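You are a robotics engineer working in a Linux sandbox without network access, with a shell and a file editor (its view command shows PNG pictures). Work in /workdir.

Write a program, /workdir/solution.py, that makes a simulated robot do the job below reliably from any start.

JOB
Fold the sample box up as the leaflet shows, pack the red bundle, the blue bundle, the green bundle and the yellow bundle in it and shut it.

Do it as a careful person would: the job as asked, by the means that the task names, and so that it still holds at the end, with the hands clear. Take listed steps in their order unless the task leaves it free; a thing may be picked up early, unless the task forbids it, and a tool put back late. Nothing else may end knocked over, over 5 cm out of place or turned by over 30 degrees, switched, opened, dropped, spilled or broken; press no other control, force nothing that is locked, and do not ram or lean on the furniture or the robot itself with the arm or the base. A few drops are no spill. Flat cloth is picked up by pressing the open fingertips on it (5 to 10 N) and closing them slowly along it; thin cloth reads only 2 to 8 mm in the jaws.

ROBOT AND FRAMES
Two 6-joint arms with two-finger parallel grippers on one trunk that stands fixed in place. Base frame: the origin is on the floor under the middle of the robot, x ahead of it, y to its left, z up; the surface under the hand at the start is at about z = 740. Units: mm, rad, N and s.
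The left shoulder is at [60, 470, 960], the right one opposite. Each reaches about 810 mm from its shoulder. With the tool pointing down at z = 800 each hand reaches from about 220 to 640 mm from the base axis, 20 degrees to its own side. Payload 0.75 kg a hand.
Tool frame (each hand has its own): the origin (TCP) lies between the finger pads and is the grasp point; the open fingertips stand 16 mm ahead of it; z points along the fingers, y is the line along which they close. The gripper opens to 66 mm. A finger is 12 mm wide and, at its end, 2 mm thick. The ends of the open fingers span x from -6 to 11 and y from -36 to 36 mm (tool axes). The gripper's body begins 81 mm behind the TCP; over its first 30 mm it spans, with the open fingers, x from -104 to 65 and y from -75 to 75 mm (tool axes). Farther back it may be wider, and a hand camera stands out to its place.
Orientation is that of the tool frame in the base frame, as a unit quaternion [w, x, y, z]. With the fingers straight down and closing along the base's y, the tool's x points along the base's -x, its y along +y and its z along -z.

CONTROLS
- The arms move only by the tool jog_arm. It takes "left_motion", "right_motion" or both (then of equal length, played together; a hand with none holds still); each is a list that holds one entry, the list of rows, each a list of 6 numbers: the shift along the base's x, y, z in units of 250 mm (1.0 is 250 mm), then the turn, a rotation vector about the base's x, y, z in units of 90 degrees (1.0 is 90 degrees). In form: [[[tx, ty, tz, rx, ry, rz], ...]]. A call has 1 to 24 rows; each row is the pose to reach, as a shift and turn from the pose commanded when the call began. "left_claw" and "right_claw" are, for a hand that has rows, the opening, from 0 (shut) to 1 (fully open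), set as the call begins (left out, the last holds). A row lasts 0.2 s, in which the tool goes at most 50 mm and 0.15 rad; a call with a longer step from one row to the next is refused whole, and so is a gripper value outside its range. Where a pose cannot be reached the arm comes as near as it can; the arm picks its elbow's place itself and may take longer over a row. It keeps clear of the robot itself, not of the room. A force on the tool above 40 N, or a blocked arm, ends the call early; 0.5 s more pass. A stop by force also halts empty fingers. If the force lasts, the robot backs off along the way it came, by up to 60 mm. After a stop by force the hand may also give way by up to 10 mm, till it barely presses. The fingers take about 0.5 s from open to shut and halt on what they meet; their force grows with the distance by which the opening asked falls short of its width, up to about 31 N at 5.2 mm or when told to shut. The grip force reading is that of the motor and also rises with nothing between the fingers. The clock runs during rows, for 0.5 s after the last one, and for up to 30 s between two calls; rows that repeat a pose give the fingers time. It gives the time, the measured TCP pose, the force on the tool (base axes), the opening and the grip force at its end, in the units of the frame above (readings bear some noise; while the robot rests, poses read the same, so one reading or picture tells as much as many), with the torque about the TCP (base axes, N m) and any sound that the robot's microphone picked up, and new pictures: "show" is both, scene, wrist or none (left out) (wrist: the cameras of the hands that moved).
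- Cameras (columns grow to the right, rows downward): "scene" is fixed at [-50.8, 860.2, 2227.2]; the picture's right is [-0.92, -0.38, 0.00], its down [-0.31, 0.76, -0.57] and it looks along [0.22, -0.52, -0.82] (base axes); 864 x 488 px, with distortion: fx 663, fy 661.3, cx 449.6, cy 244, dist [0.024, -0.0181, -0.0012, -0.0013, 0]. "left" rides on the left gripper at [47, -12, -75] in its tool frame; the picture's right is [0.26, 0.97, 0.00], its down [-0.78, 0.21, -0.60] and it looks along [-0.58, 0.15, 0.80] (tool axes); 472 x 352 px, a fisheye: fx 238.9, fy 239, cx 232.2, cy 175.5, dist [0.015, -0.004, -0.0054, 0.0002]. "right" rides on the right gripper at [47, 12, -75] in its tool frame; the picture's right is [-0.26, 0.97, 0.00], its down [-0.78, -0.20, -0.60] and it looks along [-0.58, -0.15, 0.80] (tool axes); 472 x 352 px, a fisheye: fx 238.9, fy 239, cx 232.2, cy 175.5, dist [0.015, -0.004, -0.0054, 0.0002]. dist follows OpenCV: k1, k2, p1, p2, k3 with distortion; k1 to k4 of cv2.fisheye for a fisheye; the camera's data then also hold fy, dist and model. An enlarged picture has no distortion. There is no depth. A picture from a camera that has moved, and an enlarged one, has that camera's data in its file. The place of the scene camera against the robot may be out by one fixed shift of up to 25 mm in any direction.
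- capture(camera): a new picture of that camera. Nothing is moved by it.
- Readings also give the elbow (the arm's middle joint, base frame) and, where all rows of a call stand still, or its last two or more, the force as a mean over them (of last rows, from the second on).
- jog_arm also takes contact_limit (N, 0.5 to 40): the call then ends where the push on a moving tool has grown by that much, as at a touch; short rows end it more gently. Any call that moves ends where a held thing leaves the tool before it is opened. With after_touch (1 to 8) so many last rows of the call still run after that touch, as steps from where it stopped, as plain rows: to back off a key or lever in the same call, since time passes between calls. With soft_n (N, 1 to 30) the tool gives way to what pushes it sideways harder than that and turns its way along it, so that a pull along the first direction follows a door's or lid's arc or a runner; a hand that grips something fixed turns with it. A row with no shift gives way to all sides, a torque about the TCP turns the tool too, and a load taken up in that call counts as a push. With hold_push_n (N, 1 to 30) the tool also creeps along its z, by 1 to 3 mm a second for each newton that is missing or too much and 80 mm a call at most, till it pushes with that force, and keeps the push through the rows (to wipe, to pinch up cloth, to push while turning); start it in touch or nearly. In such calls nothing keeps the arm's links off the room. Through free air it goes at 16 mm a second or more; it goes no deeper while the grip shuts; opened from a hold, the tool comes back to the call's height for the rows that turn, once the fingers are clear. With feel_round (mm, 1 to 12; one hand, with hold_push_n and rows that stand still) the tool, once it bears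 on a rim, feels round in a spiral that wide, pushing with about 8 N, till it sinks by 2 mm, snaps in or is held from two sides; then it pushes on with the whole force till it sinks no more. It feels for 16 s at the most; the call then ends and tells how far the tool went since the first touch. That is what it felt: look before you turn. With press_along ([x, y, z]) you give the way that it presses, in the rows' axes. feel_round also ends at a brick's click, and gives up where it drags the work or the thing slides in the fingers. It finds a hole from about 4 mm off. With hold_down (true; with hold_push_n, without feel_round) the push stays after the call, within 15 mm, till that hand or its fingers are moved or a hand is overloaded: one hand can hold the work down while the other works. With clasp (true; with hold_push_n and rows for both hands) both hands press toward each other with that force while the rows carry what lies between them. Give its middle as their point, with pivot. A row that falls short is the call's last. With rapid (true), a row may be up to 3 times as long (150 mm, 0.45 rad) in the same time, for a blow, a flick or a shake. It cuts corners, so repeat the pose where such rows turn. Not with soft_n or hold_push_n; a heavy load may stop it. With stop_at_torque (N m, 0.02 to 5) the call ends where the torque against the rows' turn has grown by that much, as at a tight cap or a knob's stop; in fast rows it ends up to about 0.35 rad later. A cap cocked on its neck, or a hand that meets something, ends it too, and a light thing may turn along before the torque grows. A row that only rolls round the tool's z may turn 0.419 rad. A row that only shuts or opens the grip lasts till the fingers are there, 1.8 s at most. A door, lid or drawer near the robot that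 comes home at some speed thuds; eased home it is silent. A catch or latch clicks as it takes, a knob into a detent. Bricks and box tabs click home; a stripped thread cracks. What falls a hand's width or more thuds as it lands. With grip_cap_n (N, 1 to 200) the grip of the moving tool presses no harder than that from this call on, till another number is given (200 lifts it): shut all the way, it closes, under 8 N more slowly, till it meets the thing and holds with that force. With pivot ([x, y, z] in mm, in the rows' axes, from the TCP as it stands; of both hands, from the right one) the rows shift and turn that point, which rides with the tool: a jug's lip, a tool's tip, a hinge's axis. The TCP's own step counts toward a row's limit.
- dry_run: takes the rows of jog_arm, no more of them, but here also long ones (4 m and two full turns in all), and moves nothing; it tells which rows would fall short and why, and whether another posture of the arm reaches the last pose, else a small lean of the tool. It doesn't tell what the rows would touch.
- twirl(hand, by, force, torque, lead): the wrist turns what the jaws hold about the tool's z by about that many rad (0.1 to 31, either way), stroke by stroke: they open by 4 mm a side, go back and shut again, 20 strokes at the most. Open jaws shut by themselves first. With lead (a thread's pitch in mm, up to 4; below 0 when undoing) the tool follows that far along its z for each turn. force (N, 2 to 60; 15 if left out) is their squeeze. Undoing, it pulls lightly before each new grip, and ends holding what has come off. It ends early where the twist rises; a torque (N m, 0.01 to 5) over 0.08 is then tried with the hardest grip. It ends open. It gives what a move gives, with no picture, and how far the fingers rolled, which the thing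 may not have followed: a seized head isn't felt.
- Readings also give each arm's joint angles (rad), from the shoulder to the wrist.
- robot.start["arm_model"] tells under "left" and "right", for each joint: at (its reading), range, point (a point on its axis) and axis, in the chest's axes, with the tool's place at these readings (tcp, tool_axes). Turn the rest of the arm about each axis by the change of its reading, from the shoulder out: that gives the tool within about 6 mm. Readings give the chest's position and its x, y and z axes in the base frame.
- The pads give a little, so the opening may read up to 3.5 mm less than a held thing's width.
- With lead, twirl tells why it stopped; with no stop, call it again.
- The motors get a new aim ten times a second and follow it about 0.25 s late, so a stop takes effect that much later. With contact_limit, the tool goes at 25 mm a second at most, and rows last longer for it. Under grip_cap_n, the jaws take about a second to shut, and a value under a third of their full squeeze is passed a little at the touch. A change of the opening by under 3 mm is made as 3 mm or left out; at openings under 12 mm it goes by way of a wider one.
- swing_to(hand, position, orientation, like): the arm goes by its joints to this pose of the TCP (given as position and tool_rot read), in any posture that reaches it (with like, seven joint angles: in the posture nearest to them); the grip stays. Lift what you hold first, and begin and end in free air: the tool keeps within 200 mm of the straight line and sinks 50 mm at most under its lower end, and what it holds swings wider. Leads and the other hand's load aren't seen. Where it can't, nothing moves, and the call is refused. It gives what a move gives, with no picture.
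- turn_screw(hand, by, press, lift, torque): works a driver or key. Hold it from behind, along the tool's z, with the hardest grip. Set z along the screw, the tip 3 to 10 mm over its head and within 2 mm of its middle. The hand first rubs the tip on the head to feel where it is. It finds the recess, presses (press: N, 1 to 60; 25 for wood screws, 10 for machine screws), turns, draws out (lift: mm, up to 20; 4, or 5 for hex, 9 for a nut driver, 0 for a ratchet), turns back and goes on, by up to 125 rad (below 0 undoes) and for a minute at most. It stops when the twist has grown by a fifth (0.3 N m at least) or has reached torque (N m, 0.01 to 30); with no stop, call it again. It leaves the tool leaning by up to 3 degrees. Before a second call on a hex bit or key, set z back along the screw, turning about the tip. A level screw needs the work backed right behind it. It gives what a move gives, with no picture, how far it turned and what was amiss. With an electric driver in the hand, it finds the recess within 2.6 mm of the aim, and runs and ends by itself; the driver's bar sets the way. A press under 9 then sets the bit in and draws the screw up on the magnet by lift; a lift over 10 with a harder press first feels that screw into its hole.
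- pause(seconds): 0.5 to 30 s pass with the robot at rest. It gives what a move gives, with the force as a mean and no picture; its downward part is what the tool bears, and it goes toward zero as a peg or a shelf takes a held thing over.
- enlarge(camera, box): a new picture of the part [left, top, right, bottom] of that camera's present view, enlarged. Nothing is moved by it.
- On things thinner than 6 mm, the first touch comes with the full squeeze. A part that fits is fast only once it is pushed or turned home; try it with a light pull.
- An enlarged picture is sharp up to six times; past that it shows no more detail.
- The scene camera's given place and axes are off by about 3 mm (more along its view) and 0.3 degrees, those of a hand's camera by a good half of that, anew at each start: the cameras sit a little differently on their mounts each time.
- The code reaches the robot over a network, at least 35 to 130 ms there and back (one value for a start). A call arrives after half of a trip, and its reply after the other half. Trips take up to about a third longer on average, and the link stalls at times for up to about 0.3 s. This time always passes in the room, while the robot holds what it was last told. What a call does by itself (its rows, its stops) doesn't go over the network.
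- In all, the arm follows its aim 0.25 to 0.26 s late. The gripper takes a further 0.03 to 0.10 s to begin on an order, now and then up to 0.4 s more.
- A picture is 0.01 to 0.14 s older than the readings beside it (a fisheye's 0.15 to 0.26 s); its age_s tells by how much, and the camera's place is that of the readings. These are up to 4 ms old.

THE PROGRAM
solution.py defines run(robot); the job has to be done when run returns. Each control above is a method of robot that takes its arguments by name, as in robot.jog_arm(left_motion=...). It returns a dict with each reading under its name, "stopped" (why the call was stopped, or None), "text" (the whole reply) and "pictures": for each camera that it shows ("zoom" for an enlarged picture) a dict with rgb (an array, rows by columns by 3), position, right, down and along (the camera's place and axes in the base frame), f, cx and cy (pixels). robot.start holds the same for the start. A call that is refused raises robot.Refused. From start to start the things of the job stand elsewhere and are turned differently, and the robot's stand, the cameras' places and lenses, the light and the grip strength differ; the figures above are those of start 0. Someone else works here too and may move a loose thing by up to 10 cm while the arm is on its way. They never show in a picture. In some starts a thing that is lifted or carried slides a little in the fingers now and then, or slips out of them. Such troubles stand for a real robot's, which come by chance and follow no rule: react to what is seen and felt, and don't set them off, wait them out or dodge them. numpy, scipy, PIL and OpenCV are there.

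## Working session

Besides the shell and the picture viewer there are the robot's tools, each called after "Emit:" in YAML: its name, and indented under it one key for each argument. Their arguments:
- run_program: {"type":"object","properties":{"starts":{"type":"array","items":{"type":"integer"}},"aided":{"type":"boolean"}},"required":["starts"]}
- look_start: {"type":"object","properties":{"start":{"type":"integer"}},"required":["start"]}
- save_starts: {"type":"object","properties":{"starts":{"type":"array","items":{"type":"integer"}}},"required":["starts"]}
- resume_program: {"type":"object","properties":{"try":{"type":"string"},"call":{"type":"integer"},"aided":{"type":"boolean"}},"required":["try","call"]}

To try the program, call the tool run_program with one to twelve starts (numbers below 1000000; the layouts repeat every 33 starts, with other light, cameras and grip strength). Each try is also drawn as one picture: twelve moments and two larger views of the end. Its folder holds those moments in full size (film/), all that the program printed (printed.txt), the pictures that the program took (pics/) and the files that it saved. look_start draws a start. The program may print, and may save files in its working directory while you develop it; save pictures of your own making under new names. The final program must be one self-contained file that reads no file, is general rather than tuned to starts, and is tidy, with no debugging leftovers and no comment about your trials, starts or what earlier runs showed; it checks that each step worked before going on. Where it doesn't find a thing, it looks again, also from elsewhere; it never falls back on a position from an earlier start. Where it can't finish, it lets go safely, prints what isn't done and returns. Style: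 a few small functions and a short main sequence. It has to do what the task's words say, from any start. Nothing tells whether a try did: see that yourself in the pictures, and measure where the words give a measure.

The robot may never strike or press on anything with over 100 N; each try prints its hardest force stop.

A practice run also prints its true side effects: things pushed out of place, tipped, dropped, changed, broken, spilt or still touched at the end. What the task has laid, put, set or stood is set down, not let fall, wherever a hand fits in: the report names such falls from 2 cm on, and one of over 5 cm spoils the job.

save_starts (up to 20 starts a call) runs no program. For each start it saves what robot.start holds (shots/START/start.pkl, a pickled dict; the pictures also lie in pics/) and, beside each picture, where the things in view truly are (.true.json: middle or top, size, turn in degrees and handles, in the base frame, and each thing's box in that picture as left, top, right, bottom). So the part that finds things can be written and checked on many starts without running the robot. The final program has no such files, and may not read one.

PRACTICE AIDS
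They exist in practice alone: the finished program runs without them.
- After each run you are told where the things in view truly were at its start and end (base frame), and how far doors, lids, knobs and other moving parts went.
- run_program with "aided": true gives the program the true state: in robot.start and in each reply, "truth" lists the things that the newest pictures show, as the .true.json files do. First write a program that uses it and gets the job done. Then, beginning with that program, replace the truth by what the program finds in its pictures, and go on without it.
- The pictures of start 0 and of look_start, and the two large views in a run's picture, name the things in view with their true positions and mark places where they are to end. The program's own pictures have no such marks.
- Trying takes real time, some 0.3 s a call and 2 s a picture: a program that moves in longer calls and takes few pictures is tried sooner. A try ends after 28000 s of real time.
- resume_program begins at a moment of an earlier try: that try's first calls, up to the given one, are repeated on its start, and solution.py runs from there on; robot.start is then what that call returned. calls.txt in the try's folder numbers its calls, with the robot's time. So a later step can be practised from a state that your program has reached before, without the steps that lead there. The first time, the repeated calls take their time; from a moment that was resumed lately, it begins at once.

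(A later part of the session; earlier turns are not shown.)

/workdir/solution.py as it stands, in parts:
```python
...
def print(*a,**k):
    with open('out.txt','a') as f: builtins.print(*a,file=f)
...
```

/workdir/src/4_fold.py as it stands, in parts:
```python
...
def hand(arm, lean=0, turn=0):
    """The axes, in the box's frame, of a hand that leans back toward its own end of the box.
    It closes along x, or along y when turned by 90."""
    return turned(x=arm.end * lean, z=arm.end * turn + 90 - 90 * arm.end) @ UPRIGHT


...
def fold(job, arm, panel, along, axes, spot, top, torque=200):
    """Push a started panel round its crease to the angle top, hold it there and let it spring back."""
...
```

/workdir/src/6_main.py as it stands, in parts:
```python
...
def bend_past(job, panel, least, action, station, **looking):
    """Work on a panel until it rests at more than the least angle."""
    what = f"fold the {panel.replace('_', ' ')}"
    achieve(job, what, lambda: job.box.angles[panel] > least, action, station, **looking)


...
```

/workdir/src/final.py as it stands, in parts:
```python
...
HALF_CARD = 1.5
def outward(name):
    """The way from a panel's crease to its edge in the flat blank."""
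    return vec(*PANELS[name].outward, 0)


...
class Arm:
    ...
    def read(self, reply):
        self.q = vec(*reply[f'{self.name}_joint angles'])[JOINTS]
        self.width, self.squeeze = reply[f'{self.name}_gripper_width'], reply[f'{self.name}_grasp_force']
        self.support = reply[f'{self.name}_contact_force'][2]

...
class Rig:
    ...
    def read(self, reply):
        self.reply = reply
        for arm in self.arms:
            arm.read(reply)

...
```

```bash
cd /workdir/src; cat 4_fold.py
```

```text
# ---- The hands at the box ------------------------------------------------------------------------

UPRIGHT = vec([0, -1, 0], [-1, 0, 0], [0, 0, -1]).T


def hand(arm, lean=0, turn=0):
    """The axes, in the box's frame, of a hand that leans back toward its own end of the box.
    It closes along x, or along y when turned by 90."""
    return turned(x=arm.end * lean, z=arm.end * turn + 90 - 90 * arm.end) @ UPRIGHT


class Job(Rig):
    """The rig with the box and the bundles. front is the arm at the front wall's end of the box,
    back the one at the lid's end. Poses are given in the box's frame."""

    def __init__(self, robot):
        super().__init__(robot)
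        self.box = self.front = self.back = None
        self.bundles, self.views_of_box = {}, []
        self.mat = np.zeros(GRID.shape[:2], bool)  # where bare mat has been seen
        self.reserved = np.zeros(GRID.shape[:2], bool)  # where the work on the box needs room

    def go(self, paths, **options):
        self.move({arm: [self.box.at(*pose) for pose in path] for arm, path in paths.items()}, **options)

    def lead(self, arm, *poses, jaws=None, **options):
        """Move one hand alone."""
        self.go({arm: poses}, jaws={} if jaws is None else {arm: jaws}, **options)

    def fingertip(self, arm, q):
        return self.box.local(arm.pose(q)[0])

    def steer(self, arm, axes, toward=(0, 0, 0), width=0, corner=True):
        """From now on steer the tip of the finger on that side: its lower corner, or its middle."""
        low = 4.5 * np.clip(10 * axes[2, 0], -1, 1) if corner else 0
        arm.point = vec(2.5 - low, self.box.side * np.sign(axes[:, 1] @ toward) * width / 2, 0)

    def approach(self, poses, jaws, height=100):
        """Bring each hand over its pose, with that opening."""
        self.go({arm: [(vec(*pose[0][:2], height), pose[1])] for arm, pose in poses.items()},
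                jaws=jaws, grip_cap_n=200)

    def press(self, arm, point, axes, force=16):
        """Set the fingertips down on a point and keep pressing there."""
        self.lead(arm, (point + 12 * UP, axes), step=25)
        self.lead(arm, (point, axes), (point, axes, -force * UP), step=10)

    def brace(self, arm, pose, jaws, spot, lean=35, spread=50, height=100):
        """Bring a hand over its first pose, and let the other hold the card down at a spot."""
        holder = self.back if arm is self.front else self.front
        point, axes = vec(*spot, 2 * HALF_CARD), hand(holder, lean)
        self.steer(holder, axes)
        self.approach({arm: pose, holder: (point, axes)}, {arm: jaws, holder: spread}, height)
        self.press(holder, point, axes)

    def look(self, focus=60, guesses=({},), **ranges):
        """Look at the box, most closely at that y, to find its place and creases. The creases named
        may lie anywhere in their ranges; of several guesses at them the best is kept."""
        boxes = [self.box.copy(**angles) for angles in guesses]
        top = max(box.height() for box in boxes)
        x, y = np.clip(self.box.world(vec(0, focus, 0))[:2], (350, -90), (410, 90))
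        for arm in self.arms:
            arm.point = np.zeros(3)
        self.rise(self.arms, max(95, top + 35))
        self.unwind()
        views = []
        for aside in (50, -50):
            poses = {arm: [(vec(x + arm.sign * aside, y + arm.sign * 145, TABLE + max(150, top + 70)),
                            turned(x=-arm.sign * 10, z=-arm.sign * 90) @ DOWN)] for arm in self.arms}
            views += self.views(poses, jaws=dict.fromkeys(poses, OPEN), grip_cap_n=200)
        self.resync()
        found = [track(views, box, ranges) for box in boxes]
        self.box, self.views_of_box = max(found, key=lambda box_and_views: likeness(*box_and_views))


# ---- Folding -------------------------------------------------------------------------------------

HOLDING_SPOT = (45, 22)  # where the base is held down while the front wall is worked


def sprung_back(angle):
    """Where a crease comes to rest after it has been held at that angle."""
    return 0.65 * (angle - 14.5)


def drag(job, goal, force=12):
    """Slide the box toward a place under two shut fingertips. It lags in turning, so they turn farther."""
    way = job.box.gap_to(goal) * [1, 1, 1.35]
    stages = [Box(job.box.place + u * way, job.box.side) for u in np.linspace(0, 1, 4)]

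    def awkwardness(spot):
        overreach = max(max(300 - x, x - 490, 0) for x, _, _ in (stage.world(spot) for stage in stages))
        return overreach + 0.1 * norm(spot[:2] - [0, 230 * (spot[1] > 150)])

    poses, paths = {}, {}
    for arm, rows in ((job.front, [-15]), (job.back, [230, 200, 165])):
        spot = min((vec(x, y, 3) for x in (0, -35, 35, -70, 70) for y in rows), key=awkwardness)
        poses[arm] = spot, hand(arm, 22)
        shift = stages[-1].world(spot) - stages[0].world(spot)
        push = force * (0.6 * shift / max(norm(shift), 2) - UP)
        paths[arm] = [(*stage.at(*poses[arm])[:2], push) for stage in stages]
        job.steer(arm, hand(arm, 22))
    job.approach(poses, dict.fromkeys(poses, 0))
    job.go({arm: [(spot + 10 * UP, axes)] for arm, (spot, axes) in poses.items()})
    job.go({arm: [pose, (*pose, -force * UP)] for arm, pose in poses.items()}, step=10)
    job.move(paths, step=12)
    job.box.put(stages[-1].place)
    job.go({arm: [(*pose, -force * UP)] for arm, pose in poses.items()})


class Pinch:
    """A hand that spans a flat panel, from just inside its crease to its edge, and rolls inward."""

    def __init__(self, arm, panel, along):
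        self.arm, self.out, self.depth = arm, outward(panel), DEPTH[panel]
        self.axes = hand(arm, 0, 90 * abs(self.out[1]))
        self.spot = panel_axes({}, panel, along)[0] - 11 * self.out
        self.force, self.most_roll = 13.0, 90

    def pose(self, height, roll=0, load=0, pull=0):
        """The pose of the inner fingertip; at no roll the outer one stands lower, on the mat."""
        angle = np.radians(min(roll, self.most_roll)) - 3.5 / (self.depth + 14)
        axes = rotation(np.cross(self.out, UP) * angle) @ self.axes
        return vec(*self.spot[:2], height), axes, -load * self.force * UP - pull * self.out

    def follow_inner_finger(self, job, width):
        job.steer(self.arm, self.axes, -self.out, width)
        self.spot = job.fingertip(self.arm, self.arm.goal)


def crimp(job, pinches, roll):
    """Start flat panels, one for each hand, so that their edges stay off the mat."""
    def go(*steps, **options):
        job.go({pinch.arm: [pinch.pose(*step) for step in steps] for pinch in pinches}, **options)

    for pinch in pinches:
        job.steer(pinch.arm, pinch.axes, -pinch.out, pinch.depth + 16.7)
    go([70], jaws={pinch.arm: pinch.depth + 16.7 for pinch in pinches}, grip_cap_n=200)
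    go([20], [8], [2.5], [2.5, 0, 1], step=15)
    for pinch in pinches:
        pinch.follow_inner_finger(job, pinch.depth + 9)
    go([2.5, 0, 1], jaws={pinch.arm: pinch.depth - 14 for pinch in pinches}, grip_cap_n=13, hold=4)
    for stage in ((1, 1), (2, 3), (5, 8), (12, 16, 20), (24, 28), (roll,)):
        for pinch in pinches:
            pinch.force = np.clip(pinch.force + 0.6 * (24.5 - pinch.arm.support), 12, 28)
            if stage[0] > 20:
                pinch.follow_inner_finger(job, pinch.arm.width + 3)
        go(*[(2.5, angle, 1, min(angle, 3)) for angle in stage])
        for pinch in pinches:
            if pinch.arm.width < pinch.depth - 8:  # the edge has slipped from the jaws
                pinch.most_roll = min(pinch.most_roll, stage[-1])
    job.pause(3)
    go([2.5, roll / 2, 0.6])
    go([4, roll / 2], [14, roll / 2], jaws={pinch.arm: pinch.arm.width + 12 for pinch in pinches})
    go([70], step=15)


def edge_contact(angles, panel, along, overlap=13):
    """Where a fingertip stands that pushes a panel by its edge, and the push that gives unit torque."""
    crease, way, normal = panel_axes(angles, panel, along)
    depth = DEPTH[panel]
    if normal[2] < 0.11:
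        return crease + (depth - overlap) * way - HALF_CARD * normal, normal / (depth - overlap)
    edge, out = crease + depth * way - HALF_CARD * normal, unit(way * [1, 1, 0])
    push = unit(min(0.3, normal[2]) * UP - out)
    return edge - min(overlap, edge[2] - 4) * (UP + 0.114 * out), push / (depth * max(push @ normal, 0.6))


def fold(job, arm, panel, along, axes, spot, top, torque=200):
    """Push a started panel round its crease to the angle top, hold it there and let it spring back."""
    def contact(angle, effort=0):
        point, push = edge_contact({**job.box.angles, panel: angle}, panel, along)
        return point, axes, push * effort

    now = start = job.box.angles[panel]
    angles = np.arange(start - 4, top + 25)
    arc = vec(*[contact(angle)[0] for angle in angles])
    outside = contact(start)[0] + 8 * outward(panel), axes
    job.steer(arm, axes, outward(panel), 40)
    job.brace(arm, outside, 40, spot)
    job.lead(arm, outside, step=15)
    effort = torque
    for stroke in range(22):
        aim = min(now + 16, top)
        job.lead(arm, contact(aim, effort * min(1, (aim - start) / (0.7 * start + 10))), step=8)
        here = job.fingertip(arm, arm.q)
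        now = max(start, angles[norm(arc - here, axis=1).argmin()])
        if now > top - 2.5 or effort >= 2.2 * torque:
            break
        if stroke:
            point, _, push = contact(aim, 1)
            lag = (point - here) @ unit(push)
            most = 2.2 if aim == top else 1.3
            effort = np.clip(effort + 0.25 * lag / norm(push), 0.4 * torque, most * torque)
    job.pause(4)
    easing = np.linspace(effort, -effort, 8).clip(0)
    job.lead(arm, *map(contact, np.linspace(now, 0.45 * now, 8), easing), step=12)
    job.rise([arm])
    job.box.angles[panel] = sprung_back(now)


def fold_ear(job, arm, ear, top, torque=80):
    """Bring an ear round from outside with one finger, overbend it with the other, then stand its
    side wall up again."""
    x, y = np.sign(PANELS[ear].pivot)
    start, axes = job.box.angles[ear], hand(arm, 35)

    def contact(angle, load=0, gap=0):
        crease, way, normal = panel_axes({**job.box.angles, ear: angle}, ear, 110 * x)
        point = crease + 42 * way - (HALF_CARD + 4.5 * abs(normal[1]) + gap) * normal
        return vec(*point[:2], max(point[2], 15)), axes, normal * load * torque / 42

    job.steer(arm, axes, (x, 0, 0), 62, corner=False)
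    job.brace(arm, contact(start, gap=9), 62, (-25 * x, -15 * y), lean=30)
    job.lead(arm, contact(start, gap=9), step=15)
    job.lead(arm, *[contact(angle, 1) for angle in np.linspace(start, 92, 10)], step=6)
    job.pause(1.5)
    released = contact(35, gap=5)
    aside, _, height = released[0]
    job.lead(arm, contact(75), contact(55), released, ((aside, 156 * y, height), axes), step=12)

    job.steer(arm, axes, (-x, 0, 0), 62, corner=False)
    job.lead(arm, ((64 * x, 156 * y, height), axes), contact(50, gap=6),
             contact(65, 0.3), contact(80, 0.5), contact(95, 0.6), step=10)
    job.lead(arm, *[contact(angle, 0.7) for angle in np.linspace(105, top, 5)], step=6)
    job.pause(3)
    job.lead(arm, *map(contact, np.linspace(top - 10, 75, 5)), step=10)
    job.rise([arm], 66)

    job.steer(arm, axes, (x, 0, 0), 62, corner=False)
    upright = (95.5 * x, 45 * y, 36), axes, (-2 * x, 0, 0)
    job.lead(arm, ((122 * x, 45 * y, 66), axes), ((120 * x, 45 * y, 36), axes), upright, upright, step=12)
    job.lead(arm, ((112 * x, 45 * y, 36), axes), step=8)
    job.rise([arm])
    job.box.angles[ear] = sprung_back(top)


def lift_front(job):
    """Raise the front wall by the inner wall's edge."""
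    arm, axes = job.front, hand(job.front, 0, 90)

    def contact(bend, effort=0):
        angles = dict(front_wall=np.interp(bend, (17, 45, 135), (0, 5, 86)),
                      wall_top=np.interp(bend, (17, 45), (0, 9)),
                      inner_wall=np.interp(bend, (17, 45), (17, 31)))
        point, push = edge_contact(angles, 'inner_wall', -25)
        return point, hand(arm, np.interp(bend, (100, 135), (0, 10)), 90), push * effort

    edge, bends = contact(17)[0], np.linspace(17, 135, 16)
    job.steer(arm, axes, (0, -1, 0), 56)
    job.brace(arm, (edge, axes), 56, HOLDING_SPOT, spread=30)
    job.lead(arm, (edge - [0, 8, 0], axes), step=15)
    job.lead(arm, (edge, axes, (0, 4, 0)), step=5)
    job.lead(arm, *map(contact, bends, np.interp(bends, (17, 130), (130, 100))), step=8)
    job.pause(3)
    job.lead(arm, *map(contact, range(125, 60, -12)), step=12)
    job.rise([arm], 110)
    job.box.angles.update(front_wall=46, wall_top=1, inner_wall=19)


def roll_front(job):
    """Roll the wall top and the inner wall over the ears and pinch the double wall shut."""
    arm, axes = job.front, hand(job.front, 0, 90)
    walls = 'front_wall', 'wall_top', 'inner_wall'

    def contact(angles, depth, effort=0, lean=0, down=0):
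        crease, way, normal = panel_axes(dict(zip(walls, angles)), 'inner_wall', -25)
        push = normal * effort / (depth + 6) - down * UP
        return crease + depth * way - 2.5 * normal, hand(arm, lean, 90), push

    point, leaning, _ = first = contact([job.box.angles[name] for name in walls], 18, 0, 30)
    job.steer(arm, axes, (0, 1, 0), 62)
    job.brace(arm, (point - [0, 45, 0], leaning), 62, HOLDING_SPOT, spread=30, height=120)
    job.lead(arm, (point - [0, 30, 0], leaning), step=15)
    for stage in ([first, contact((70, 8, 26), 18, 60, 30), contact((86, 10, 30), 18, 90, 25)],
                  [contact((88, 25, 38), 17, 180, 20), contact((88, 40, 44), 16, 200, 15)],
                  [contact((88, 55, 46), 15, 220, 8), contact((88, 70, 46), 15, 220)],
                  [contact((89, 85, 46), 15, 220)],
                  [contact((89, 85, 46), 28, 200), contact((89, 85, 50), 39, 200)]):
        job.lead(arm, *stage, step=6, hold=3)
    for inner, width, effort in ((52, 50, 200), (55, 38, 200), (60, 30, 0)):
        job.steer(arm, axes, (0, 1, 0), width)
        job.lead(arm, contact((90, 88, inner), 37, effort, down=4), jaws=width, step=8, hold=2)

    job.steer(arm, axes)
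    job.lead(arm, ((-25, -79, 15), axes), ((-25, -79, 6), axes, -10 * UP), step=8, hold=3)
    for y in (-86, -88, -90, -92):
        job.lead(arm, ((-25, y, 5), axes, -3 * UP), jaws=0, step=8, hold=12)
        if arm.width < 11:
            break
    job.lead(arm, ((-25, -87, 10), axes), jaws=25, hold=3)
    job.rise([arm], 110)
    job.box.angles.update(front_wall=90, wall_top=72, inner_wall=107)


def lock_front(job, squeeze):
    """Stroke the double wall downward until its tabs click into their slots, then press its top flat."""
    arm = job.front

    def astride(height, down=0):
        return (-25, -87.5, height), hand(arm, 0, 90), -down * UP

    def on_top(height, down=0):
        return (0, -87.5, height), hand(arm), -down * UP

    job.steer(arm, hand(arm, 0, 90))
    job.approach({arm: astride(26)}, {arm: 34})
    job.lead(arm, astride(26), step=15)
    job.lead(arm, astride(26), jaws=0, grip_cap_n=squeeze, hold=6)
    for height, down in ((24, 8), (20, 14), (14, squeeze + 8), (10, 0)):
        job.lead(arm, astride(height, down), step=4, hold=1)
    job.lead(arm, astride(10), jaws=25, hold=3)
    job.rise([arm], 80)
    job.approach({arm: on_top(60)}, {arm: 60}, 80)
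    job.lead(arm, on_top(60), step=15)
    for down in (5, 12, 17, 0):
        job.lead(arm, on_top(52, down), step=8, hold=3)
    job.box.angles.update(front_wall=90, wall_top=90, inner_wall=90)


def lift_lid(job):
    """Take the lid by a wing and stand the back wall up."""
    arm = job.back

    def grip(angle, pull=0, above=0):
        angles = dict(back_wall=min(angle, 88), lid=min(angle / 3, 10) + max(angle - 88, 0), near_wing=90)
        crease, way, _ = panel_axes(angles, 'near_wing', 232)
        return crease + (17 + above) * way, hand(arm, 30 - 0.62 * angle), pull * way

    job.steer(arm, hand(arm), corner=False)
    job.brace(arm, grip(0), 30, (-10, -10))
    job.lead(arm, grip(0), step=15)
    job.lead(arm, grip(0), jaws=0, hold=3)
    job.lead(arm, *[grip(angle, pull=1.5) for angle in range(5, 91, 5)], step=15)
    job.pause(3)
    job.lead(arm, *map(grip, range(80, 45, -10)), step=15)
    job.lead(arm, grip(50), jaws=30, hold=2)
    job.lead(arm, grip(50, above=45), step=15)
    job.box.angles.update(back_wall=35, lid=3)


def swing_lid(job):
    """Push the lid over from behind until it is just ajar. The other hand holds the front wall
    down, and then waits before it."""
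    arm, holder, holding = job.back, job.front, hand(job.front, 35)

    def contact(angle, force=0, depth=None):
        wall, lean = min(angle - 3, 89), np.interp(angle, (60, 150), (55, 40))
        crease, way, normal = panel_axes(dict(back_wall=wall, lid=angle - wall), 'lid', 15)
        depth = depth or np.interp(angle, (120, 160), (155, 125))
        gap = max(0, (173 - depth) * np.tan(np.radians(109 - lean - angle))) if angle < 80 else 0
        return crease + depth * way - (HALF_CARD + gap) * normal, hand(arm, lean), force * normal * (angle > 50)

    start = max(18, job.box.angles['back_wall'] + job.box.angles['lid'] - 25)
    point, axes, _ = contact(start, depth=200)
    job.steer(holder, holding)
    arm.point = vec(-2, 0, 0)
    job.go({arm: [((15, point[1], job.box.height() + 50), axes)], holder: [((-35, -88, 110), holding)]},
           jaws={arm: 50, holder: 40}, grip_cap_n=200)
    job.press(holder, vec(-35, -88, 52), holding, force=10)
    job.lead(arm, (point, axes), contact(start), step=20)
    job.lead(arm, *[contact(angle, 1.5) for angle in np.linspace(start + 7, 130, 14)], step=18)
    job.lead(holder, ((-35, -88, 54), holding), ((-35, -100, 62), holding), ((-20, -150, 100), holding),
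             ((0, -140, 130), hand(holder, 48, 90)), step=20)
    job.lead(arm, *[contact(angle, 1.5) for angle in range(137, 158, 5)], step=15)


def tuck_flap(job, bend=109):
    """Take the lid's front edge between open fingers, bend the flap in while the other hand backs
    the box, and roll the hand upright to press the lid home."""
    arm, backer, axes = job.front, job.back, hand(job.front, 48, 90)
    rest = np.clip(job.box.angles['flap'] - 4, 55, 65)

    def contact(ajar, part, force=0, gap=0):
        angles = dict(back_wall=90, lid=90 - ajar, flap=rest + part * (bend - rest))
        crease, way, normal = panel_axes(angles, 'flap', 0)
        return crease + (24 + 2 * part) * way - (HALF_CARD + gap) * normal, axes, force * normal

    def behind(y=93, z=42, force=0):
        return (0, y, z), hand(backer, 50), (0, -force, 0)

    job.steer(arm, axes, -UP, 43, corner=False)
    job.lead(arm, contact(22, 0, gap=22), jaws=43)
    job.lead(arm, contact(22, 0, force=1), step=8)
    job.lead(backer, behind(-10, 135), behind(60, 130), behind(115, 80), behind(110), step=25)
    job.lead(backer, behind(force=0.7), step=8)
    extra = 0
    for ajar, part, width in ((21, 0.3, 43), (20, 0.55, 38), (19, 0.75, 34), (18, 0.9, 30), (17, 1, 30),
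                              (16, 1, 30), (14, 1, 30), (12, 1, 30), (10.5, 1, 30)):
        force = np.clip(1 + part + extra, 0, 6)
        pose = contact(ajar, part, force)
        job.steer(arm, axes, -UP, width, corner=False)
        job.go({arm: [pose], backer: [behind(force=force)]}, jaws={arm: width}, step=5, hold=1)
        shift = job.fingertip(backer, backer.q)[1] - 93
        lag = pose[0][1] + shift - job.fingertip(arm, arm.q)[1]
        if lag > 7:
            raise Failed('the flap does not give')
        extra += 0.12 * lag
    rolling = [((0, y + shift, z), hand(arm, lean, 90), -down * UP) for y, z, lean, down in (
        (-82, 57, 38, 0), (-85, 56, 25, 0), (-88, 55, 10, 1), (-88, 52, 0, 2), (-88, 52, 0, 7))]
    job.go({arm: rolling, backer: [behind(force=1)]}, jaws={arm: 34}, step=6, hold=8)
    job.go({arm: [((0, shift - 88, z), hand(arm, 0, 90)) for z in (54, 130)],
            backer: [behind(110), behind(130, 130)]}, step=10)
    job.box.angles.update(back_wall=88, lid=93, flap=87)
```

```bash
cd /workdir/src; cat 5_pack.py 6_main.py
```

```text
# ---- Handling the bundles ------------------------------------------------------------------------

LOOKOUTS = [(290, 340, 230), (480, 300, 200), (300, 490, 200), (500, 440, 200), (380, 200, 200),
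            (560, 220, 170)]  # x, y to the hand's own side, height
PLACES_IN_BOX = [(41, -33), (-41, -33), (41, 35), (-41, 35)]
EASY_REACH = 600
GRIP_HEIGHT = 6


def bearing(arm, xy):
    x, y = xy - arm.shoulder
    return np.degrees(np.arctan2(y, x))


def reaching(arm, xy, height, twist=0):
    """A pose that points down, leaning only as far as the reach demands."""
    way = vec(*(xy - arm.shoulder), 0)
    lean = np.arcsin(np.clip((norm(way) - 565 + max(height - 80, 0) / 4) / 216, 0, 0.7))
    axes = rotation(lean * np.cross(unit(way), UP)) @ turned(z=bearing(arm, xy) + twist) @ DOWN
    return vec(*xy, TABLE + height), axes


def twist_across(arm, xy, axis, near):
    """Of the twists that set the jaws across an axis, the nearest to a given one."""
    return np.clip(near + (axis - bearing(arm, xy) - near + 90) % 180 - 90, -165, 165)


def twist_for(arm, xy, axis):
    """The twist that sets the jaws across an axis and keeps the hand's bulk off the leaflet."""
    twist = twist_across(arm, xy, axis, 0)
    x, y = xy + 120 * turned(z=bearing(arm, xy) + twist)[:2, 0]
    return twist_across(arm, xy, axis, -np.copysign(180, twist)) if x > 640 and abs(y) < 330 else twist


def route(job, arm, xy, height, twist=0):
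    """A way to that place that passes over the box."""
    arm.point = vec(2.5, 0, 0)
    here, rim, path = arm.pose(arm.goal)[0] - TABLE * UP, job.box.rim() - TABLE * UP, []
    for x, y, z, turn in np.linspace([*here, arm.twist()], [*xy, height, twist], 9):
        clear = (rim[:, 2] + 30 - 1.5 * np.maximum(norm(rim[:, :2] - [x, y], axis=1) - 90, 0)).max()
        path.append(reaching(arm, vec(x, y), max(z, clear, 50), turn))
    return path


def note(job, views):
    """Record where the views show bare mat and bundles; of two sightings the nearer counts."""
    found = {}
    for view in views:
        job.mat |= view.from_above(view.mat) > 0.9
        workplace = job.mat | (shadow(job.box) > 0)
        for colour, bundle in bundles_in(view).items():
            nearest = bundle.distance < (found[colour].distance if colour in found else 650)
            if nearest and workplace[norm(GRID - bundle.xy, axis=2) < 80].mean() > 0.2:
                found[colour] = bundle
    job.bundles.update(found)
    return found


def survey(job, colours):
    """Look over both ends of the mat, from more places while one of these bundles is missing."""
    views = []
    for x, y, height in LOOKOUTS:
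        paths = {arm: route(job, arm, vec(x, arm.sign * y), height) for arm in job.arms}
        views += job.views(paths, jaws=dict.fromkeys(paths, OPEN))
        if len(views) > 4 and set(colours) <= set(note(job, views)):
            return
    raise Failed('a bundle was not found')


def hover(job, colour, heights=(100,)):
    """Bring the nearer hand over a bundle and down through these heights; at each, its camera must
    confirm the bundle's place. Gives the arm, and whether the bundle is too far out to grip."""
    level = 0
    for _ in range(9):
        xy, axis, _ = job.bundles[colour]
        if level:
            paths = {arm: [reaching(arm, xy, heights[level], twist_across(arm, xy, axis, arm.twist()))]}
        else:
            arm, idle = sorted(job.arms, key=lambda which: norm(xy - which.shoulder))
            far = norm(xy - arm.shoulder) > EASY_REACH
            over, twist = (xy - 70 * unit(xy - arm.shoulder), 0) if far else (xy, twist_for(arm, xy, axis))
            paths = {arm: route(job, arm, over, heights[0], twist),
                     idle: route(job, idle, vec(300, idle.sign * 400), 200)}
        seen = note(job, job.views(paths, jaws=dict.fromkeys(paths, OPEN))[:1]).get(colour)
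        if seen and norm(seen.xy - xy) < 15 and (far or abs(np.sin(np.radians(seen.axis - axis))) < 0.25):
            level += 1
            if far or level == len(heights):
                return arm, far
        elif seen or level:
            level = 0
        else:
            survey(job, [colour])
    raise Failed(f'the {colour} bundle was not found')


def free_spot(job, arm, colour):
    """The nearest place on the mat, in easy reach, that is clear of the other bundles and the box."""
    distance = norm(GRID - arm.shoulder, axis=2)
    free = ~widened(~job.mat, 40) & ~job.reserved & (distance > 220) & (distance < 545) & (GRID[..., 0] > 270)
    for other in job.bundles.keys() - {colour}:
        free &= norm(GRID - job.bundles[other].xy, axis=2) > 110
    if not free.any():
        raise Failed(f'there is no room for the {colour} bundle')
    return GRID[free][norm(GRID[free] - job.bundles[colour].xy, axis=1).argmin()]


def draw_near(job, arm, colour):
    """Slide a bundle under the fingertips to a free place in easy reach."""
    xy, goal = job.bundles[colour].xy, free_spot(job, arm, colour)
    push, touch = vec(*2.5 * (goal - xy) / max(norm(goal - xy), 1), -5), reaching(arm, xy, 24)
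    sliding = [(*reaching(arm, point, 24), push) for point in np.linspace(xy, goal, 5)]
    job.move({arm: [reaching(arm, xy, 45)]}, jaws={arm: 20}, step=20)
    job.move({arm: [touch, (*touch, -5 * UP), *sliding]}, step=10)
    job.rise([arm])
    job.bundles[colour] = job.bundles[colour]._replace(xy=goal)


def take(job, colour):
    """Grip a bundle across its band and lift it; one that lies too far out is first drawn nearer."""
    for _ in range(4):
        arm, far = hover(job, colour, (100, 38))
        if not far:
            break
        draw_near(job, arm, colour)
    else:
        raise Failed(f'the {colour} bundle is out of reach')
    xy, axis, _ = job.bundles[colour]
    point, axes = reaching(arm, xy, GRIP_HEIGHT, twist_across(arm, xy, axis, arm.twist()))
    job.move({arm: [(point + 30 * UP, axes)]})
    job.move({arm: [(point, axes)]}, step=5, contact_limit=14)
    job.move({arm: [(point, axes)]}, jaws={arm: 0}, grip_cap_n=18, hold=6)
    if not 38 < arm.width < 52:
        raise Failed(f'the {colour} bundle was missed')
    job.rise([arm], 50)
    return arm


def set_down(job, arm, colour, xy, axis, floor):
    """Carry the held bundle to a place, allow for how it sits in the jaws, and set it down."""
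    twist = twist_for(arm, xy, axis)
    view, = job.views({arm: route(job, arm, xy, 50, twist)})
    if arm.width < 15:
        raise Failed(f'the {colour} bundle slipped out')
    tip, axes = arm.pose(arm.q)
    seen, lengthwise = bundles_in(view, tip[2] - TABLE + 17).get(colour), axes[:2, 0]
    shift = np.clip((seen.xy - tip[:2]) @ lengthwise, -25, 25) if seen else 0
    top = max(tip[2] - TABLE, 50)
    path = [reaching(arm, xy - shift * lengthwise, z, twist) for z in (top, floor + 25, floor + GRIP_HEIGHT)]
    job.move({arm: path}, step=12, hold=1)
    job.move({arm: path[-1:]}, jaws={arm: arm.width + 11}, hold=2)
    job.rise([arm], top)
    job.bundles[colour] = Bundle(xy, axis, 0)


def move_bundle(job, colour, choose_place, axis=0, floor=0):
    """Take a bundle to the place chosen for the arm that holds it. Where that fails, lower it on the spot."""
    arm = take(job, colour)
    try:
        set_down(job, arm, colour, choose_place(arm), axis, floor)
    except Failed:
        if arm.width > 30 and arm.squeeze > 5:
            point, axes = arm.pose(arm.q)
            job.move({arm: [(vec(*point[:2], TABLE + GRIP_HEIGHT), axes)]}, step=5, contact_limit=14)
        raise


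def packed(job):
    """The places, in the box's frame, of the bundles that the last look showed inside it."""
    seen = note(job, job.views_of_box)
    places = {colour: job.box.local(vec(*bundle.xy, TABLE))[:2] for colour, bundle in seen.items()}
    return {colour: xy for colour, xy in places.items() if np.abs(xy).max() < 80}


def park(job, colour):
    move_bundle(job, colour, lambda arm: free_spot(job, arm, colour))
    hover(job, colour)


def put_in_box(job, colour):
    """Lay a bundle in the free place of the box that is handiest for the arm."""
    taken = packed(job).values()
    free = [job.box.world(vec(*place, 0))[:2] for place in PLACES_IN_BOX
            if all(norm(xy - place) > 35 for xy in taken)]
    if not free:
        raise Failed('there is no room left in the box')
    move_bundle(job, colour, lambda arm: max(free, key=lambda xy: arm.sign * xy[1] + 0.2 * xy[0]),
                axis=np.degrees(job.box.place[2]), floor=2 * HALF_CARD)


# ---- The steps of the job ------------------------------------------------------------------------

STATIONS = {'far edges': (375, 50), 'tray': (400, 50), 'lid': (395, 150), 'packing': (388, 8)}


def station_place(job, station):
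    """Where the box stands for a kind of work, so that both hands reach it well."""
    x, y = STATIONS[station]
    return vec(x, job.box.side * y, np.pi if job.box.side > 0 else 0)


def achieve(job, what, done, action, station=None, tries=4, **looking):
    """Do an action, with the box at a station, and look at the result, until it is done.
    The action is told how often it has been tried."""
    for tried in range(tries):
        if done():
            return
        if station:
            move_box(job, station)
        try:
            action(tried)
            job.look(**looking)
        except Failed as why:
            print(f'Trouble in trying to {what}: {why}')
            job.let_go()
            job.look(**looking)
    if not done():
        raise Failed(f'could not {what}')


def bend_past(job, panel, least, action, station, **looking):
    """Work on a panel until it rests at more than the least angle."""
    what = f"fold the {panel.replace('_', ' ')}"
    achieve(job, what, lambda: job.box.angles[panel] > least, action, station, **looking)


def move_box(job, station):
    goal = station_place(job, station)
    achieve(job, 'slide the box into place', lambda: norm(job.box.gap_to(goal) * [1, 0.6, 200]) < 12,
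            lambda _: drag(job, goal), tries=8)


def find_blank(job):
    for arm in job.arms:
        job.swing(arm, vec(350, arm.sign * 200, TABLE + 260), DOWN)
    for ahead in (0, 30, -30):
        place = calibrate(job, ahead)
        if place is not None:
            job.box = Box(place, -1 if np.cos(place[2]) > 0 else 1)
            job.front, job.back = job.arms[::job.box.side]
            job.front.end, job.back.end = 1, -1
            return
    raise Failed('the flat blank was not found')


def clear_bundles(job):
    """Find the bundles and set aside those that lie where the blank has to go."""
    survey(job, BANDS)
    way = job.box.gap_to(station_place(job, 'far edges'))
    places = [job.box.place + u * way for u in (0.35, 0.7, 1)]
    places += [station_place(job, 'tray'), station_place(job, 'packing')]
    job.reserved = widened(np.any([shadow(Box(place)) for place in places], 0), 68)
    for colour in sorted(BANDS, key=lambda band: -abs(job.bundles[band].xy[1])):
        achieve(job, f'set the {colour} bundle aside',
                lambda: not job.reserved[norm(GRID - job.bundles[colour].xy, axis=2) < CELL].all(),
                lambda _: park(job, colour))
    job.look()


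def start_creases(job):
    """Raise the outer panels' edges off the mat, so that a fingertip gets behind them."""
    for station, roll, pair in (('far edges', 42, dict(far_side=-65, far_wing=265)),
                                ('tray', 42, dict(near_side=-55, near_wing=245)),
                                ('tray', 40, dict(inner_wall=0, flap=0))):
        def still_flat():
            return [Pinch(arm, panel, pair[panel]) for arm, panel in zip((job.front, job.back), pair)
                    if job.box.angles[panel] < 13]

        achieve(job, 'start the creases', lambda: not still_flat(), lambda _: crimp(job, still_flat(), roll),
                station, **dict.fromkeys(pair, (0, 40)))


def fold_sides(job):
    """Stand both side walls up; the base bends their ears outward on the way."""
    for side, arm in (('far_side', job.front), ('near_side', job.back)):
        def fold_side(tried):
            fold(job, arm, side, 0, hand(arm, 35), (-35 * outward(side)[0], 0), 156 + 5 * min(tried, 2))
            job.box.angles.update(dict.fromkeys(children(side), -33))

        ranges = {side: (5, 115), **dict.fromkeys(children(side), (-60, 20))}
        bend_past(job, side, 87, fold_side, 'tray', focus=0, **ranges)


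def fold_ears(job, ends=('front', 'back')):
    """Fold the ears in; the back ones a little farther, or the back wall would jam under them."""
    for end in ends:
        arm, top, least = (job.front, 148, 72) if end == 'front' else (job.back, 157, 79)
        for ear in (f'far_{end}_ear', f'near_{end}_ear'):
            bend_past(job, ear, least, lambda tried: fold_ear(job, arm, ear, top + 3 * tried), 'tray',
                      focus=0, **{ear: (-50, 110)})


def close_front(job):
    """Raise the front wall and roll it over until both tabs have clicked."""
    bend_past(job, 'front_wall', 30, lambda _: lift_front(job), 'tray',
              focus=-30, front_wall=(0, 70), inner_wall=(5, 45))
    clicks, sprung_open = job.clicks, dict(front_wall=50, wall_top=55, inner_wall=42)
    bend_past(job, 'front_wall', 80, lambda _: roll_front(job), 'tray',
              focus=-30, guesses=(sprung_open, {}), front_wall=(20, 92))
    achieve(job, 'click the tabs home', lambda: job.clicks >= clicks + 2 and job.box.angles['wall_top'] > 80,
            lambda tried: lock_front(job, 11 + 3 * tried), 'tray',
            focus=-30, far_back_ear=(50, 110), near_back_ear=(50, 110))
    fold_ears(job, ['back'])


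def fold_lid_edges(job):
    """Bend the wings and the flap in while the lid still lies on the mat, where it can be held."""
    arm = job.back
    for wing in ('far_wing', 'near_wing'):
        spot = -35 * outward(wing)[0], 225
        bend_past(job, wing, 89, lambda tried: fold(job, arm, wing, 240, hand(arm, 35), spot, 163 + 3 * tried),
                  'lid', focus=230, **{wing: (5, 120)})
    bend_past(job, 'flap', 55, lambda tried: fold(job, arm, 'flap', 0, hand(arm, 0, 90), (0, 175), 106 + 6 * tried),
              'lid', focus=230, flap=(5, 100))


def raise_back(job):
    bend_past(job, 'back_wall', 22, lambda _: lift_lid(job), 'packing', back_wall=(0, 70), lid=(-10, 50))


def pack(job):
    job.reserved = widened(shadow(job.box) > 0, 75)
    for colour in BANDS:
        achieve(job, f'pack the {colour} bundle', lambda: colour in packed(job),
                lambda _: put_in_box(job, colour), focus=0)


def shut(job):
    """Shut the lid and see that it stays down."""
    pressed_home = False

    def angle():
        return job.box.angles['back_wall'] + job.box.angles['lid']

    def close_lid(_):
        nonlocal pressed_home
        pressed_home = False
        if angle() < 150:
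            swing_lid(job)
        tuck_flap(job)
        pressed_home = True

    guesses = dict(back_wall=51, lid=48, flap=62), dict(back_wall=88, lid=93, flap=87)
    achieve(job, 'shut the lid', lambda: pressed_home and angle() > 168, close_lid,
            focus=0, guesses=guesses, back_wall=(25, 91), lid=(0, 100))


STEPS = {
    'find the blank': find_blank,
    'clear room for it': clear_bundles,
    'start its creases': start_creases,
    'fold the sides up': fold_sides,
    'fold the ears in': fold_ears,
    'roll the front wall over': close_front,
    'fold the wings and the flap in': fold_lid_edges,
    'raise the back wall': raise_back,
    'pack the bundles': pack,
    'shut the box': shut,
}


def run(robot):
    job = Job(robot)
    for number, step in enumerate(STEPS.values()):
        try:
            step(job)
        except Failed as why:
            job.let_go()
            print(f"Stopped: {why}. Not done: {', '.join(list(STEPS)[number:])}.")
            return
    print('The box is folded, packed and shut.')
```

```bash
cd /workdir/src; python3 - <<'E'
import re
def sub(f,a,b):
    s=open(f).read(); assert s.count(a)==1,(f,a); open(f,'w').write(s.replace(a,b))
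sub('4_fold.py',"""        return crease + depth * way - (HALF_CARD + gap) * normal, hand(arm, lean), force * normal * (angle > 50)
""","""        push = force * normal * (angle > 50)
        return crease + depth * way - (HALF_CARD + gap) * normal, hand(arm, lean), push
""")
sub('6_main.py',"""    arm = job.back
    for wing in ('far_wing', 'near_wing'):
        spot = -35 * outward(wing)[0], 225
        bend_past(job, wing, 89, lambda tried: fold(job, arm, wing, 240, hand(arm, 35), spot, 163 + 3 * tried),
                  'lid', focus=230, **{wing: (5, 120)})
    bend_past(job, 'flap', 55, lambda tried: fold(job, arm, 'flap', 0, hand(arm, 0, 90), (0, 175), 106 + 6 * tried),
              'lid', focus=230, flap=(5, 100))
""","""    def fold_wing(tried):
        fold(job, job.back, wing, 240, hand(job.back, 35), (-35 * outward(wing)[0], 225), 163 + 3 * tried)

    def fold_flap(tried):
        fold(job, job.back, 'flap', 0, hand(job.back, 0, 90), (0, 175), 106 + 6 * tried)

    for wing in ('far_wing', 'near_wing'):
        bend_past(job, wing, 89, fold_wing, 'lid', focus=230, **{wing: (5, 120)})
    bend_past(job, 'flap', 55, fold_flap, 'lid', focus=230, flap=(5, 100))
""")
E
cat 1_*.py 2_*.py 3_*.py 4_*.py 5_*.py 6_*.py > final.py; awk 'length>110 {print FILENAME": "FNR": "length}' final.py; python3 -m pyflakes final.py 2>&1 | head; python3 -c "import final"; cp /workdir/solution.py /workdir/dev/last_dev_solution.py; cp final.py /workdir/solution.py; wc -l /workdir/solution.py; for n in 20 21 23 24 25 26 27 28 29 30 31 32; do echo -n "$((990+n)) "; done; python3 -c "print(990%33)"
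```

```text
python3.13: No module named pyflakes
1566 /workdir/solution.py
1010 1011 1013 1014 1015 1016 1017 1018 1019 1020 1021 1022 0
```

Emit:
run_program:
  starts: [1010,1011,1013,1014,1015,1016,1017,1018,1019,1020,1021,1022]
  aided: false

```text
start 1010: the program ran to its end; ended at 1040 s after 483 calls; force stops 0; side effects: none; picture: runs/071_start1010/film.png
truly, at the start (base frame, mm): sample box middle [438.0, 91.0, 741.0], turned -178.0 degrees; bundle middle [325.0, 331.0, 752.0], turned 113.0 degrees; sample box inside top [438.0, 89.0, 743.0], turned -178.0 degrees; bundle middle [402.0, 432.0, 752.0], turned 61.0 degrees; bundle middle [323.0, -301.0, 752.0], turned 93.0 degrees; bundle middle [534.0, -432.0, 752.0], turned 53.0 degrees; sample box right front ear middle [313.0, 204.0, 741.0], turned to -0.0 degrees (shut 90.0, open 0.0); sample box front wall middle [434.0, 207.0, 741.0], turned to -0.0 degrees (shut 90.0, open 0.0); sample box wall top middle [433.0, 235.0, 741.0], turned to -0.0 degrees (shut 90.0, open 0.0); sample box inner wall middle [432.0, 262.0, 741.0], turned to 0.0 degrees (shut 90.0, open 0.0); sample box right side middle [317.0, 87.0, 741.0], turned to 0.0 degrees (shut 90.0, open 0.0); sample box left front ear middle [555.0, 212.0, 741.0], turned to -0.0 degrees (shut 90.0, open 0.0); sample box right lid wing middle [334.0, -143.0, 741.0], turned to 0.0 degrees (shut 90.0, open 0.0); sample box right back ear middle [321.0, -29.0, 741.0], turned to 0.0 degrees (shut 90.0, open 0.0); sample box left side middle [559.0, 94.0, 741.0], turned to 0.0 degrees (shut 90.0, open 0.0); sample box back wall middle [442.0, -26.0, 741.0], turned to -0.0 degrees (shut 90.0, open 0.0)
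truly, at the end (base frame, mm): sample box wall top middle [389.0, 115.0, 791.0], turned to 88.6 degrees (shut 90.0, open 0.0); sample box lid flap middle [389.0, 107.0, 770.0], turned to 87.1 degrees (shut 90.0, open 0.0); sample box front wall middle [389.0, 118.0, 766.0], turned to 89.4 degrees (shut 90.0, open 0.0); sample box inner wall middle [389.0, 111.0, 767.0], turned to 90.5 degrees (shut 90.0, open 0.0); sample box back wall middle [389.0, -66.0, 766.0], turned to 87.4 degrees (shut 90.0, open 0.0); sample box lid middle [389.0, 19.0, 791.0], turned to 92.5 degrees (shut 90.0, open 0.0); sample box right lid wing middle [297.0, 23.0, 771.0], turned to 89.3 degrees (shut 90.0, open 0.0); sample box right side middle [293.0, 26.0, 766.0], turned to 89.9 degrees (shut 90.0, open 0.0); sample box left side middle [486.0, 26.0, 766.0], turned to 90.0 degrees (shut 90.0, open 0.0); leaflet middle [801.0, -88.0, 873.0], turned -91.0 degrees
truly, parts that move: sample box right front ear turns from 90 (shut) to 0 (open) degrees: -0 at the start, -61.4 to 149.1 on the way, 89.6 at the end; sample box front wall turns from 90 (shut) to 0 (open) degrees: -0 at the start, -0.1 to 90.5 on the way, 89.4 at the end; sample box wall top turns from 90 (shut) to 0 (open) degrees: -0 at the start, -0.3 to 97.1 on the way, 88.6 at the end; sample box inner wall turns from 90 (shut) to 0 (open) degrees: 0 at the start, 0 to 109.9 on the way, 90.5 at the end; sample box right side turns from 90 (shut) to 0 (open) degrees: 0 at the start, 0 to 155.6 on the way, 89.9 at the end; sample box left front ear turns from 90 (shut) to 0 (open) degrees: -0 at the start, -75.7 to 148.4 on the way, 89.6 at the end; sample box right lid wing turns from 90 (shut) to 0 (open) degrees: 0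 at the start, 0 to 156.5 on the way, 89.3 at the end; sample box right back ear turns from 90 (shut) to 0 (open) degrees: 0 at the start, -61.3 to 162.6 on the way, 89.8 at the end
The box is folded, packed and shut.

start 1011: the program ran to its end; ended at 1048 s after 474 calls; force stops 0; side effects: none; picture: runs/071_start1011/film.png
truly, at the start (base frame, mm): sample box middle [446.0, 107.0, 741.0], turned -174.0 degrees; bundle middle [626.0, 316.0, 752.0], turned -42.0 degrees; sample box inside top [446.0, 105.0, 743.0], turned -174.0 degrees; bundle middle [573.0, 430.0, 752.0], turned -37.0 degrees; bundle middle [375.0, -328.0, 752.0], turned -35.0 degrees; bundle middle [485.0, -337.0, 752.0], turned -70.0 degrees; sample box inner wall middle [429.0, 277.0, 741.0], turned to 0.0 degrees (shut 90.0, open 0.0); sample box wall top middle [432.0, 250.0, 741.0], turned to -0.0 degrees (shut 90.0, open 0.0); sample box front wall middle [435.0, 222.0, 741.0], turned to -0.0 degrees (shut 90.0, open 0.0); sample box left front ear middle [555.0, 235.0, 741.0], turned to -0.0 degrees (shut 90.0, open 0.0); sample box right front ear middle [314.0, 212.0, 741.0], turned to -0.0 degrees (shut 90.0, open 0.0); sample box left side middle [567.0, 118.0, 741.0], turned to 0.0 degrees (shut 90.0, open 0.0); sample box right side middle [325.0, 95.0, 741.0], turned to 0.0 degrees (shut 90.0, open 0.0); sample box right lid wing middle [357.0, -134.0, 741.0], turned to 0.0 degrees (shut 90.0, open 0.0); sample box right back ear middle [337.0, -20.0, 741.0], turned to 0.0 degrees (shut 90.0, open 0.0); sample box back wall middle [457.0, -9.0, 741.0], turned to -0.0 degrees (shut 90.0, open 0.0)
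truly, at the end (base frame, mm): sample box wall top middle [394.0, 98.0, 791.0], turned to 89.7 degrees (shut 90.0, open 0.0); sample box lid flap middle [394.0, 90.0, 770.0], turned to 87.5 degrees (shut 90.0, open 0.0); sample box front wall middle [394.0, 102.0, 766.0], turned to 89.4 degrees (shut 90.0, open 0.0); sample box inner wall middle [394.0, 94.0, 766.0], turned to 89.5 degrees (shut 90.0, open 0.0); sample box back wall middle [392.0, -83.0, 766.0], turned to 87.8 degrees (shut 90.0, open 0.0); sample box lid middle [393.0, 3.0, 790.0], turned to 92.2 degrees (shut 90.0, open 0.0); sample box right lid wing middle [301.0, 7.0, 771.0], turned to 89.2 degrees (shut 90.0, open 0.0); sample box right side middle [297.0, 10.0, 766.0], turned to 90.9 degrees (shut 90.0, open 0.0); sample box left side middle [489.0, 9.0, 766.0], turned to 91.4 degrees (shut 90.0, open 0.0); leaflet middle [743.0, -50.0, 873.0], turned -104.0 degrees
truly, parts that move: sample box inner wall turns from 90 (shut) to 0 (open) degrees: 0 at the start, -0.1 to 109.9 on the way, 89.5 at the end; sample box wall top turns from 90 (shut) to 0 (open) degrees: -0 at the start, -0.2 to 97.7 on the way, 89.7 at the end; sample box front wall turns from 90 (shut) to 0 (open) degrees: -0 at the start, -0.1 to 90.5 on the way, 89.4 at the end; sample box left front ear turns from 90 (shut) to 0 (open) degrees: -0 at the start, -75 to 152.8 on the way, 89.6 at the end; sample box right front ear turns from 90 (shut) to 0 (open) degrees: -0 at the start, -69.1 to 152.3 on the way, 89.6 at the end; sample box left side turns from 90 (shut) to 0 (open) degrees: 0 at the start, 0 to 159.8 on the way, 91.4 at the end; sample box right side turns from 90 (shut) to 0 (open) degrees: 0 at the start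, 0 to 157.9 on the way, 90.9 at the end; sample box right lid wing turns from 90 (shut) to 0 (open) degrees: 0 at the start, 0 to 156.7 on the way, 89.2 at the end
The box is folded, packed and shut.

start 1013: the program ran to its end; ended at 963 s after 443 calls; force stops 0; side effects: none; picture: runs/071_start1013/film.png
truly, at the start (base frame, mm): sample box middle [402.0, 55.0, 741.0], turned 158.0 degrees; bundle middle [690.0, 148.0, 752.0], turned 115.0 degrees; sample box inside top [401.0, 53.0, 743.0], turned 158.0 degrees; bundle middle [560.0, 290.0, 752.0], turned 94.0 degrees; bundle middle [342.0, -419.0, 752.0], turned 167.0 degrees; bundle middle [472.0, -479.0, 752.0], turned 178.0 degrees; sample box left lid wing middle [421.0, -201.0, 741.0], turned to 0.0 degrees (shut 90.0, open 0.0); sample box lid middle [319.0, -157.0, 741.0], turned to 0.0 degrees (shut 90.0, open 0.0); sample box lid flap middle [280.0, -256.0, 741.0], turned to 0.0 degrees (shut 90.0, open 0.0); sample box left back ear middle [472.0, -97.0, 741.0], turned to 0.0 degrees (shut 90.0, open 0.0); sample box back wall middle [359.0, -54.0, 741.0], turned to -0.0 degrees (shut 90.0, open 0.0); sample box right lid wing middle [214.0, -119.0, 741.0], turned to 0.0 degrees (shut 90.0, open 0.0); sample box right side middle [289.0, 99.0, 741.0], turned to 0.0 degrees (shut 90.0, open 0.0); sample box right front ear middle [332.0, 208.0, 741.0], turned to -0.0 degrees (shut 90.0, open 0.0); sample box right back ear middle [247.0, -9.0, 741.0], turned to 0.0 degrees (shut 90.0, open 0.0); sample box front wall middle [445.0, 163.0, 741.0], turned to -0.0 degrees (shut 90.0, open 0.0)
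truly, at the end (base frame, mm): sample box wall top middle [385.0, 107.0, 791.0], turned to 88.6 degrees (shut 90.0, open 0.0); sample box lid flap middle [385.0, 99.0, 770.0], turned to 87.1 degrees (shut 90.0, open 0.0); sample box front wall middle [385.0, 110.0, 766.0], turned to 89.4 degrees (shut 90.0, open 0.0); sample box inner wall middle [385.0, 103.0, 767.0], turned to 90.6 degrees (shut 90.0, open 0.0); sample box back wall middle [388.0, -74.0, 766.0], turned to 87.4 degrees (shut 90.0, open 0.0); sample box lid middle [386.0, 11.0, 791.0], turned to 92.5 degrees (shut 90.0, open 0.0); sample box right side middle [290.0, 17.0, 766.0], turned to 89.8 degrees (shut 90.0, open 0.0); sample box left side middle [483.0, 20.0, 766.0], turned to 90.0 degrees (shut 90.0, open 0.0); leaflet middle [710.0, -140.0, 873.0], turned -89.0 degrees
truly, parts that move: sample box left lid wing turns from 90 (shut) to 0 (open) degrees: 0 at the start, 0 to 162 on the way, 93.7 at the end; sample box lid turns from 90 (shut) to 0 (open) degrees: 0 at the start, -0.8 to 92.5 on the way, 92.5 at the end; sample box lid flap turns from 90 (shut) to 0 (open) degrees: 0 at the start, 0 to 110.3 on the way, 87.1 at the end; sample box left back ear turns from 90 (shut) to 0 (open) degrees: 0 at the start, -74.6 to 152.3 on the way, 89.4 at the end; sample box back wall turns from 90 (shut) to 0 (open) degrees: -0 at the start, -0 to 90.6 on the way, 87.4 at the end; sample box right lid wing turns from 90 (shut) to 0 (open) degrees: 0 at the start, 0 to 156.4 on the way, 88.9 at the end; sample box right side turns from 90 (shut) to 0 (open) degrees: 0 at the start, 0 to 150 on the way, 89.8 at the end; sample box right front ear turns from 90 (shut) to 0 (open) degrees: -0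 at the start, -41.1 to 151 on the way, 89.6 at the end
The box is folded, packed and shut.

start 1014: the program ran to its end; ended at 1024 s after 468 calls; force stops 1, the hardest at 41 N; side effects: none; picture: runs/071_start1014/film.png
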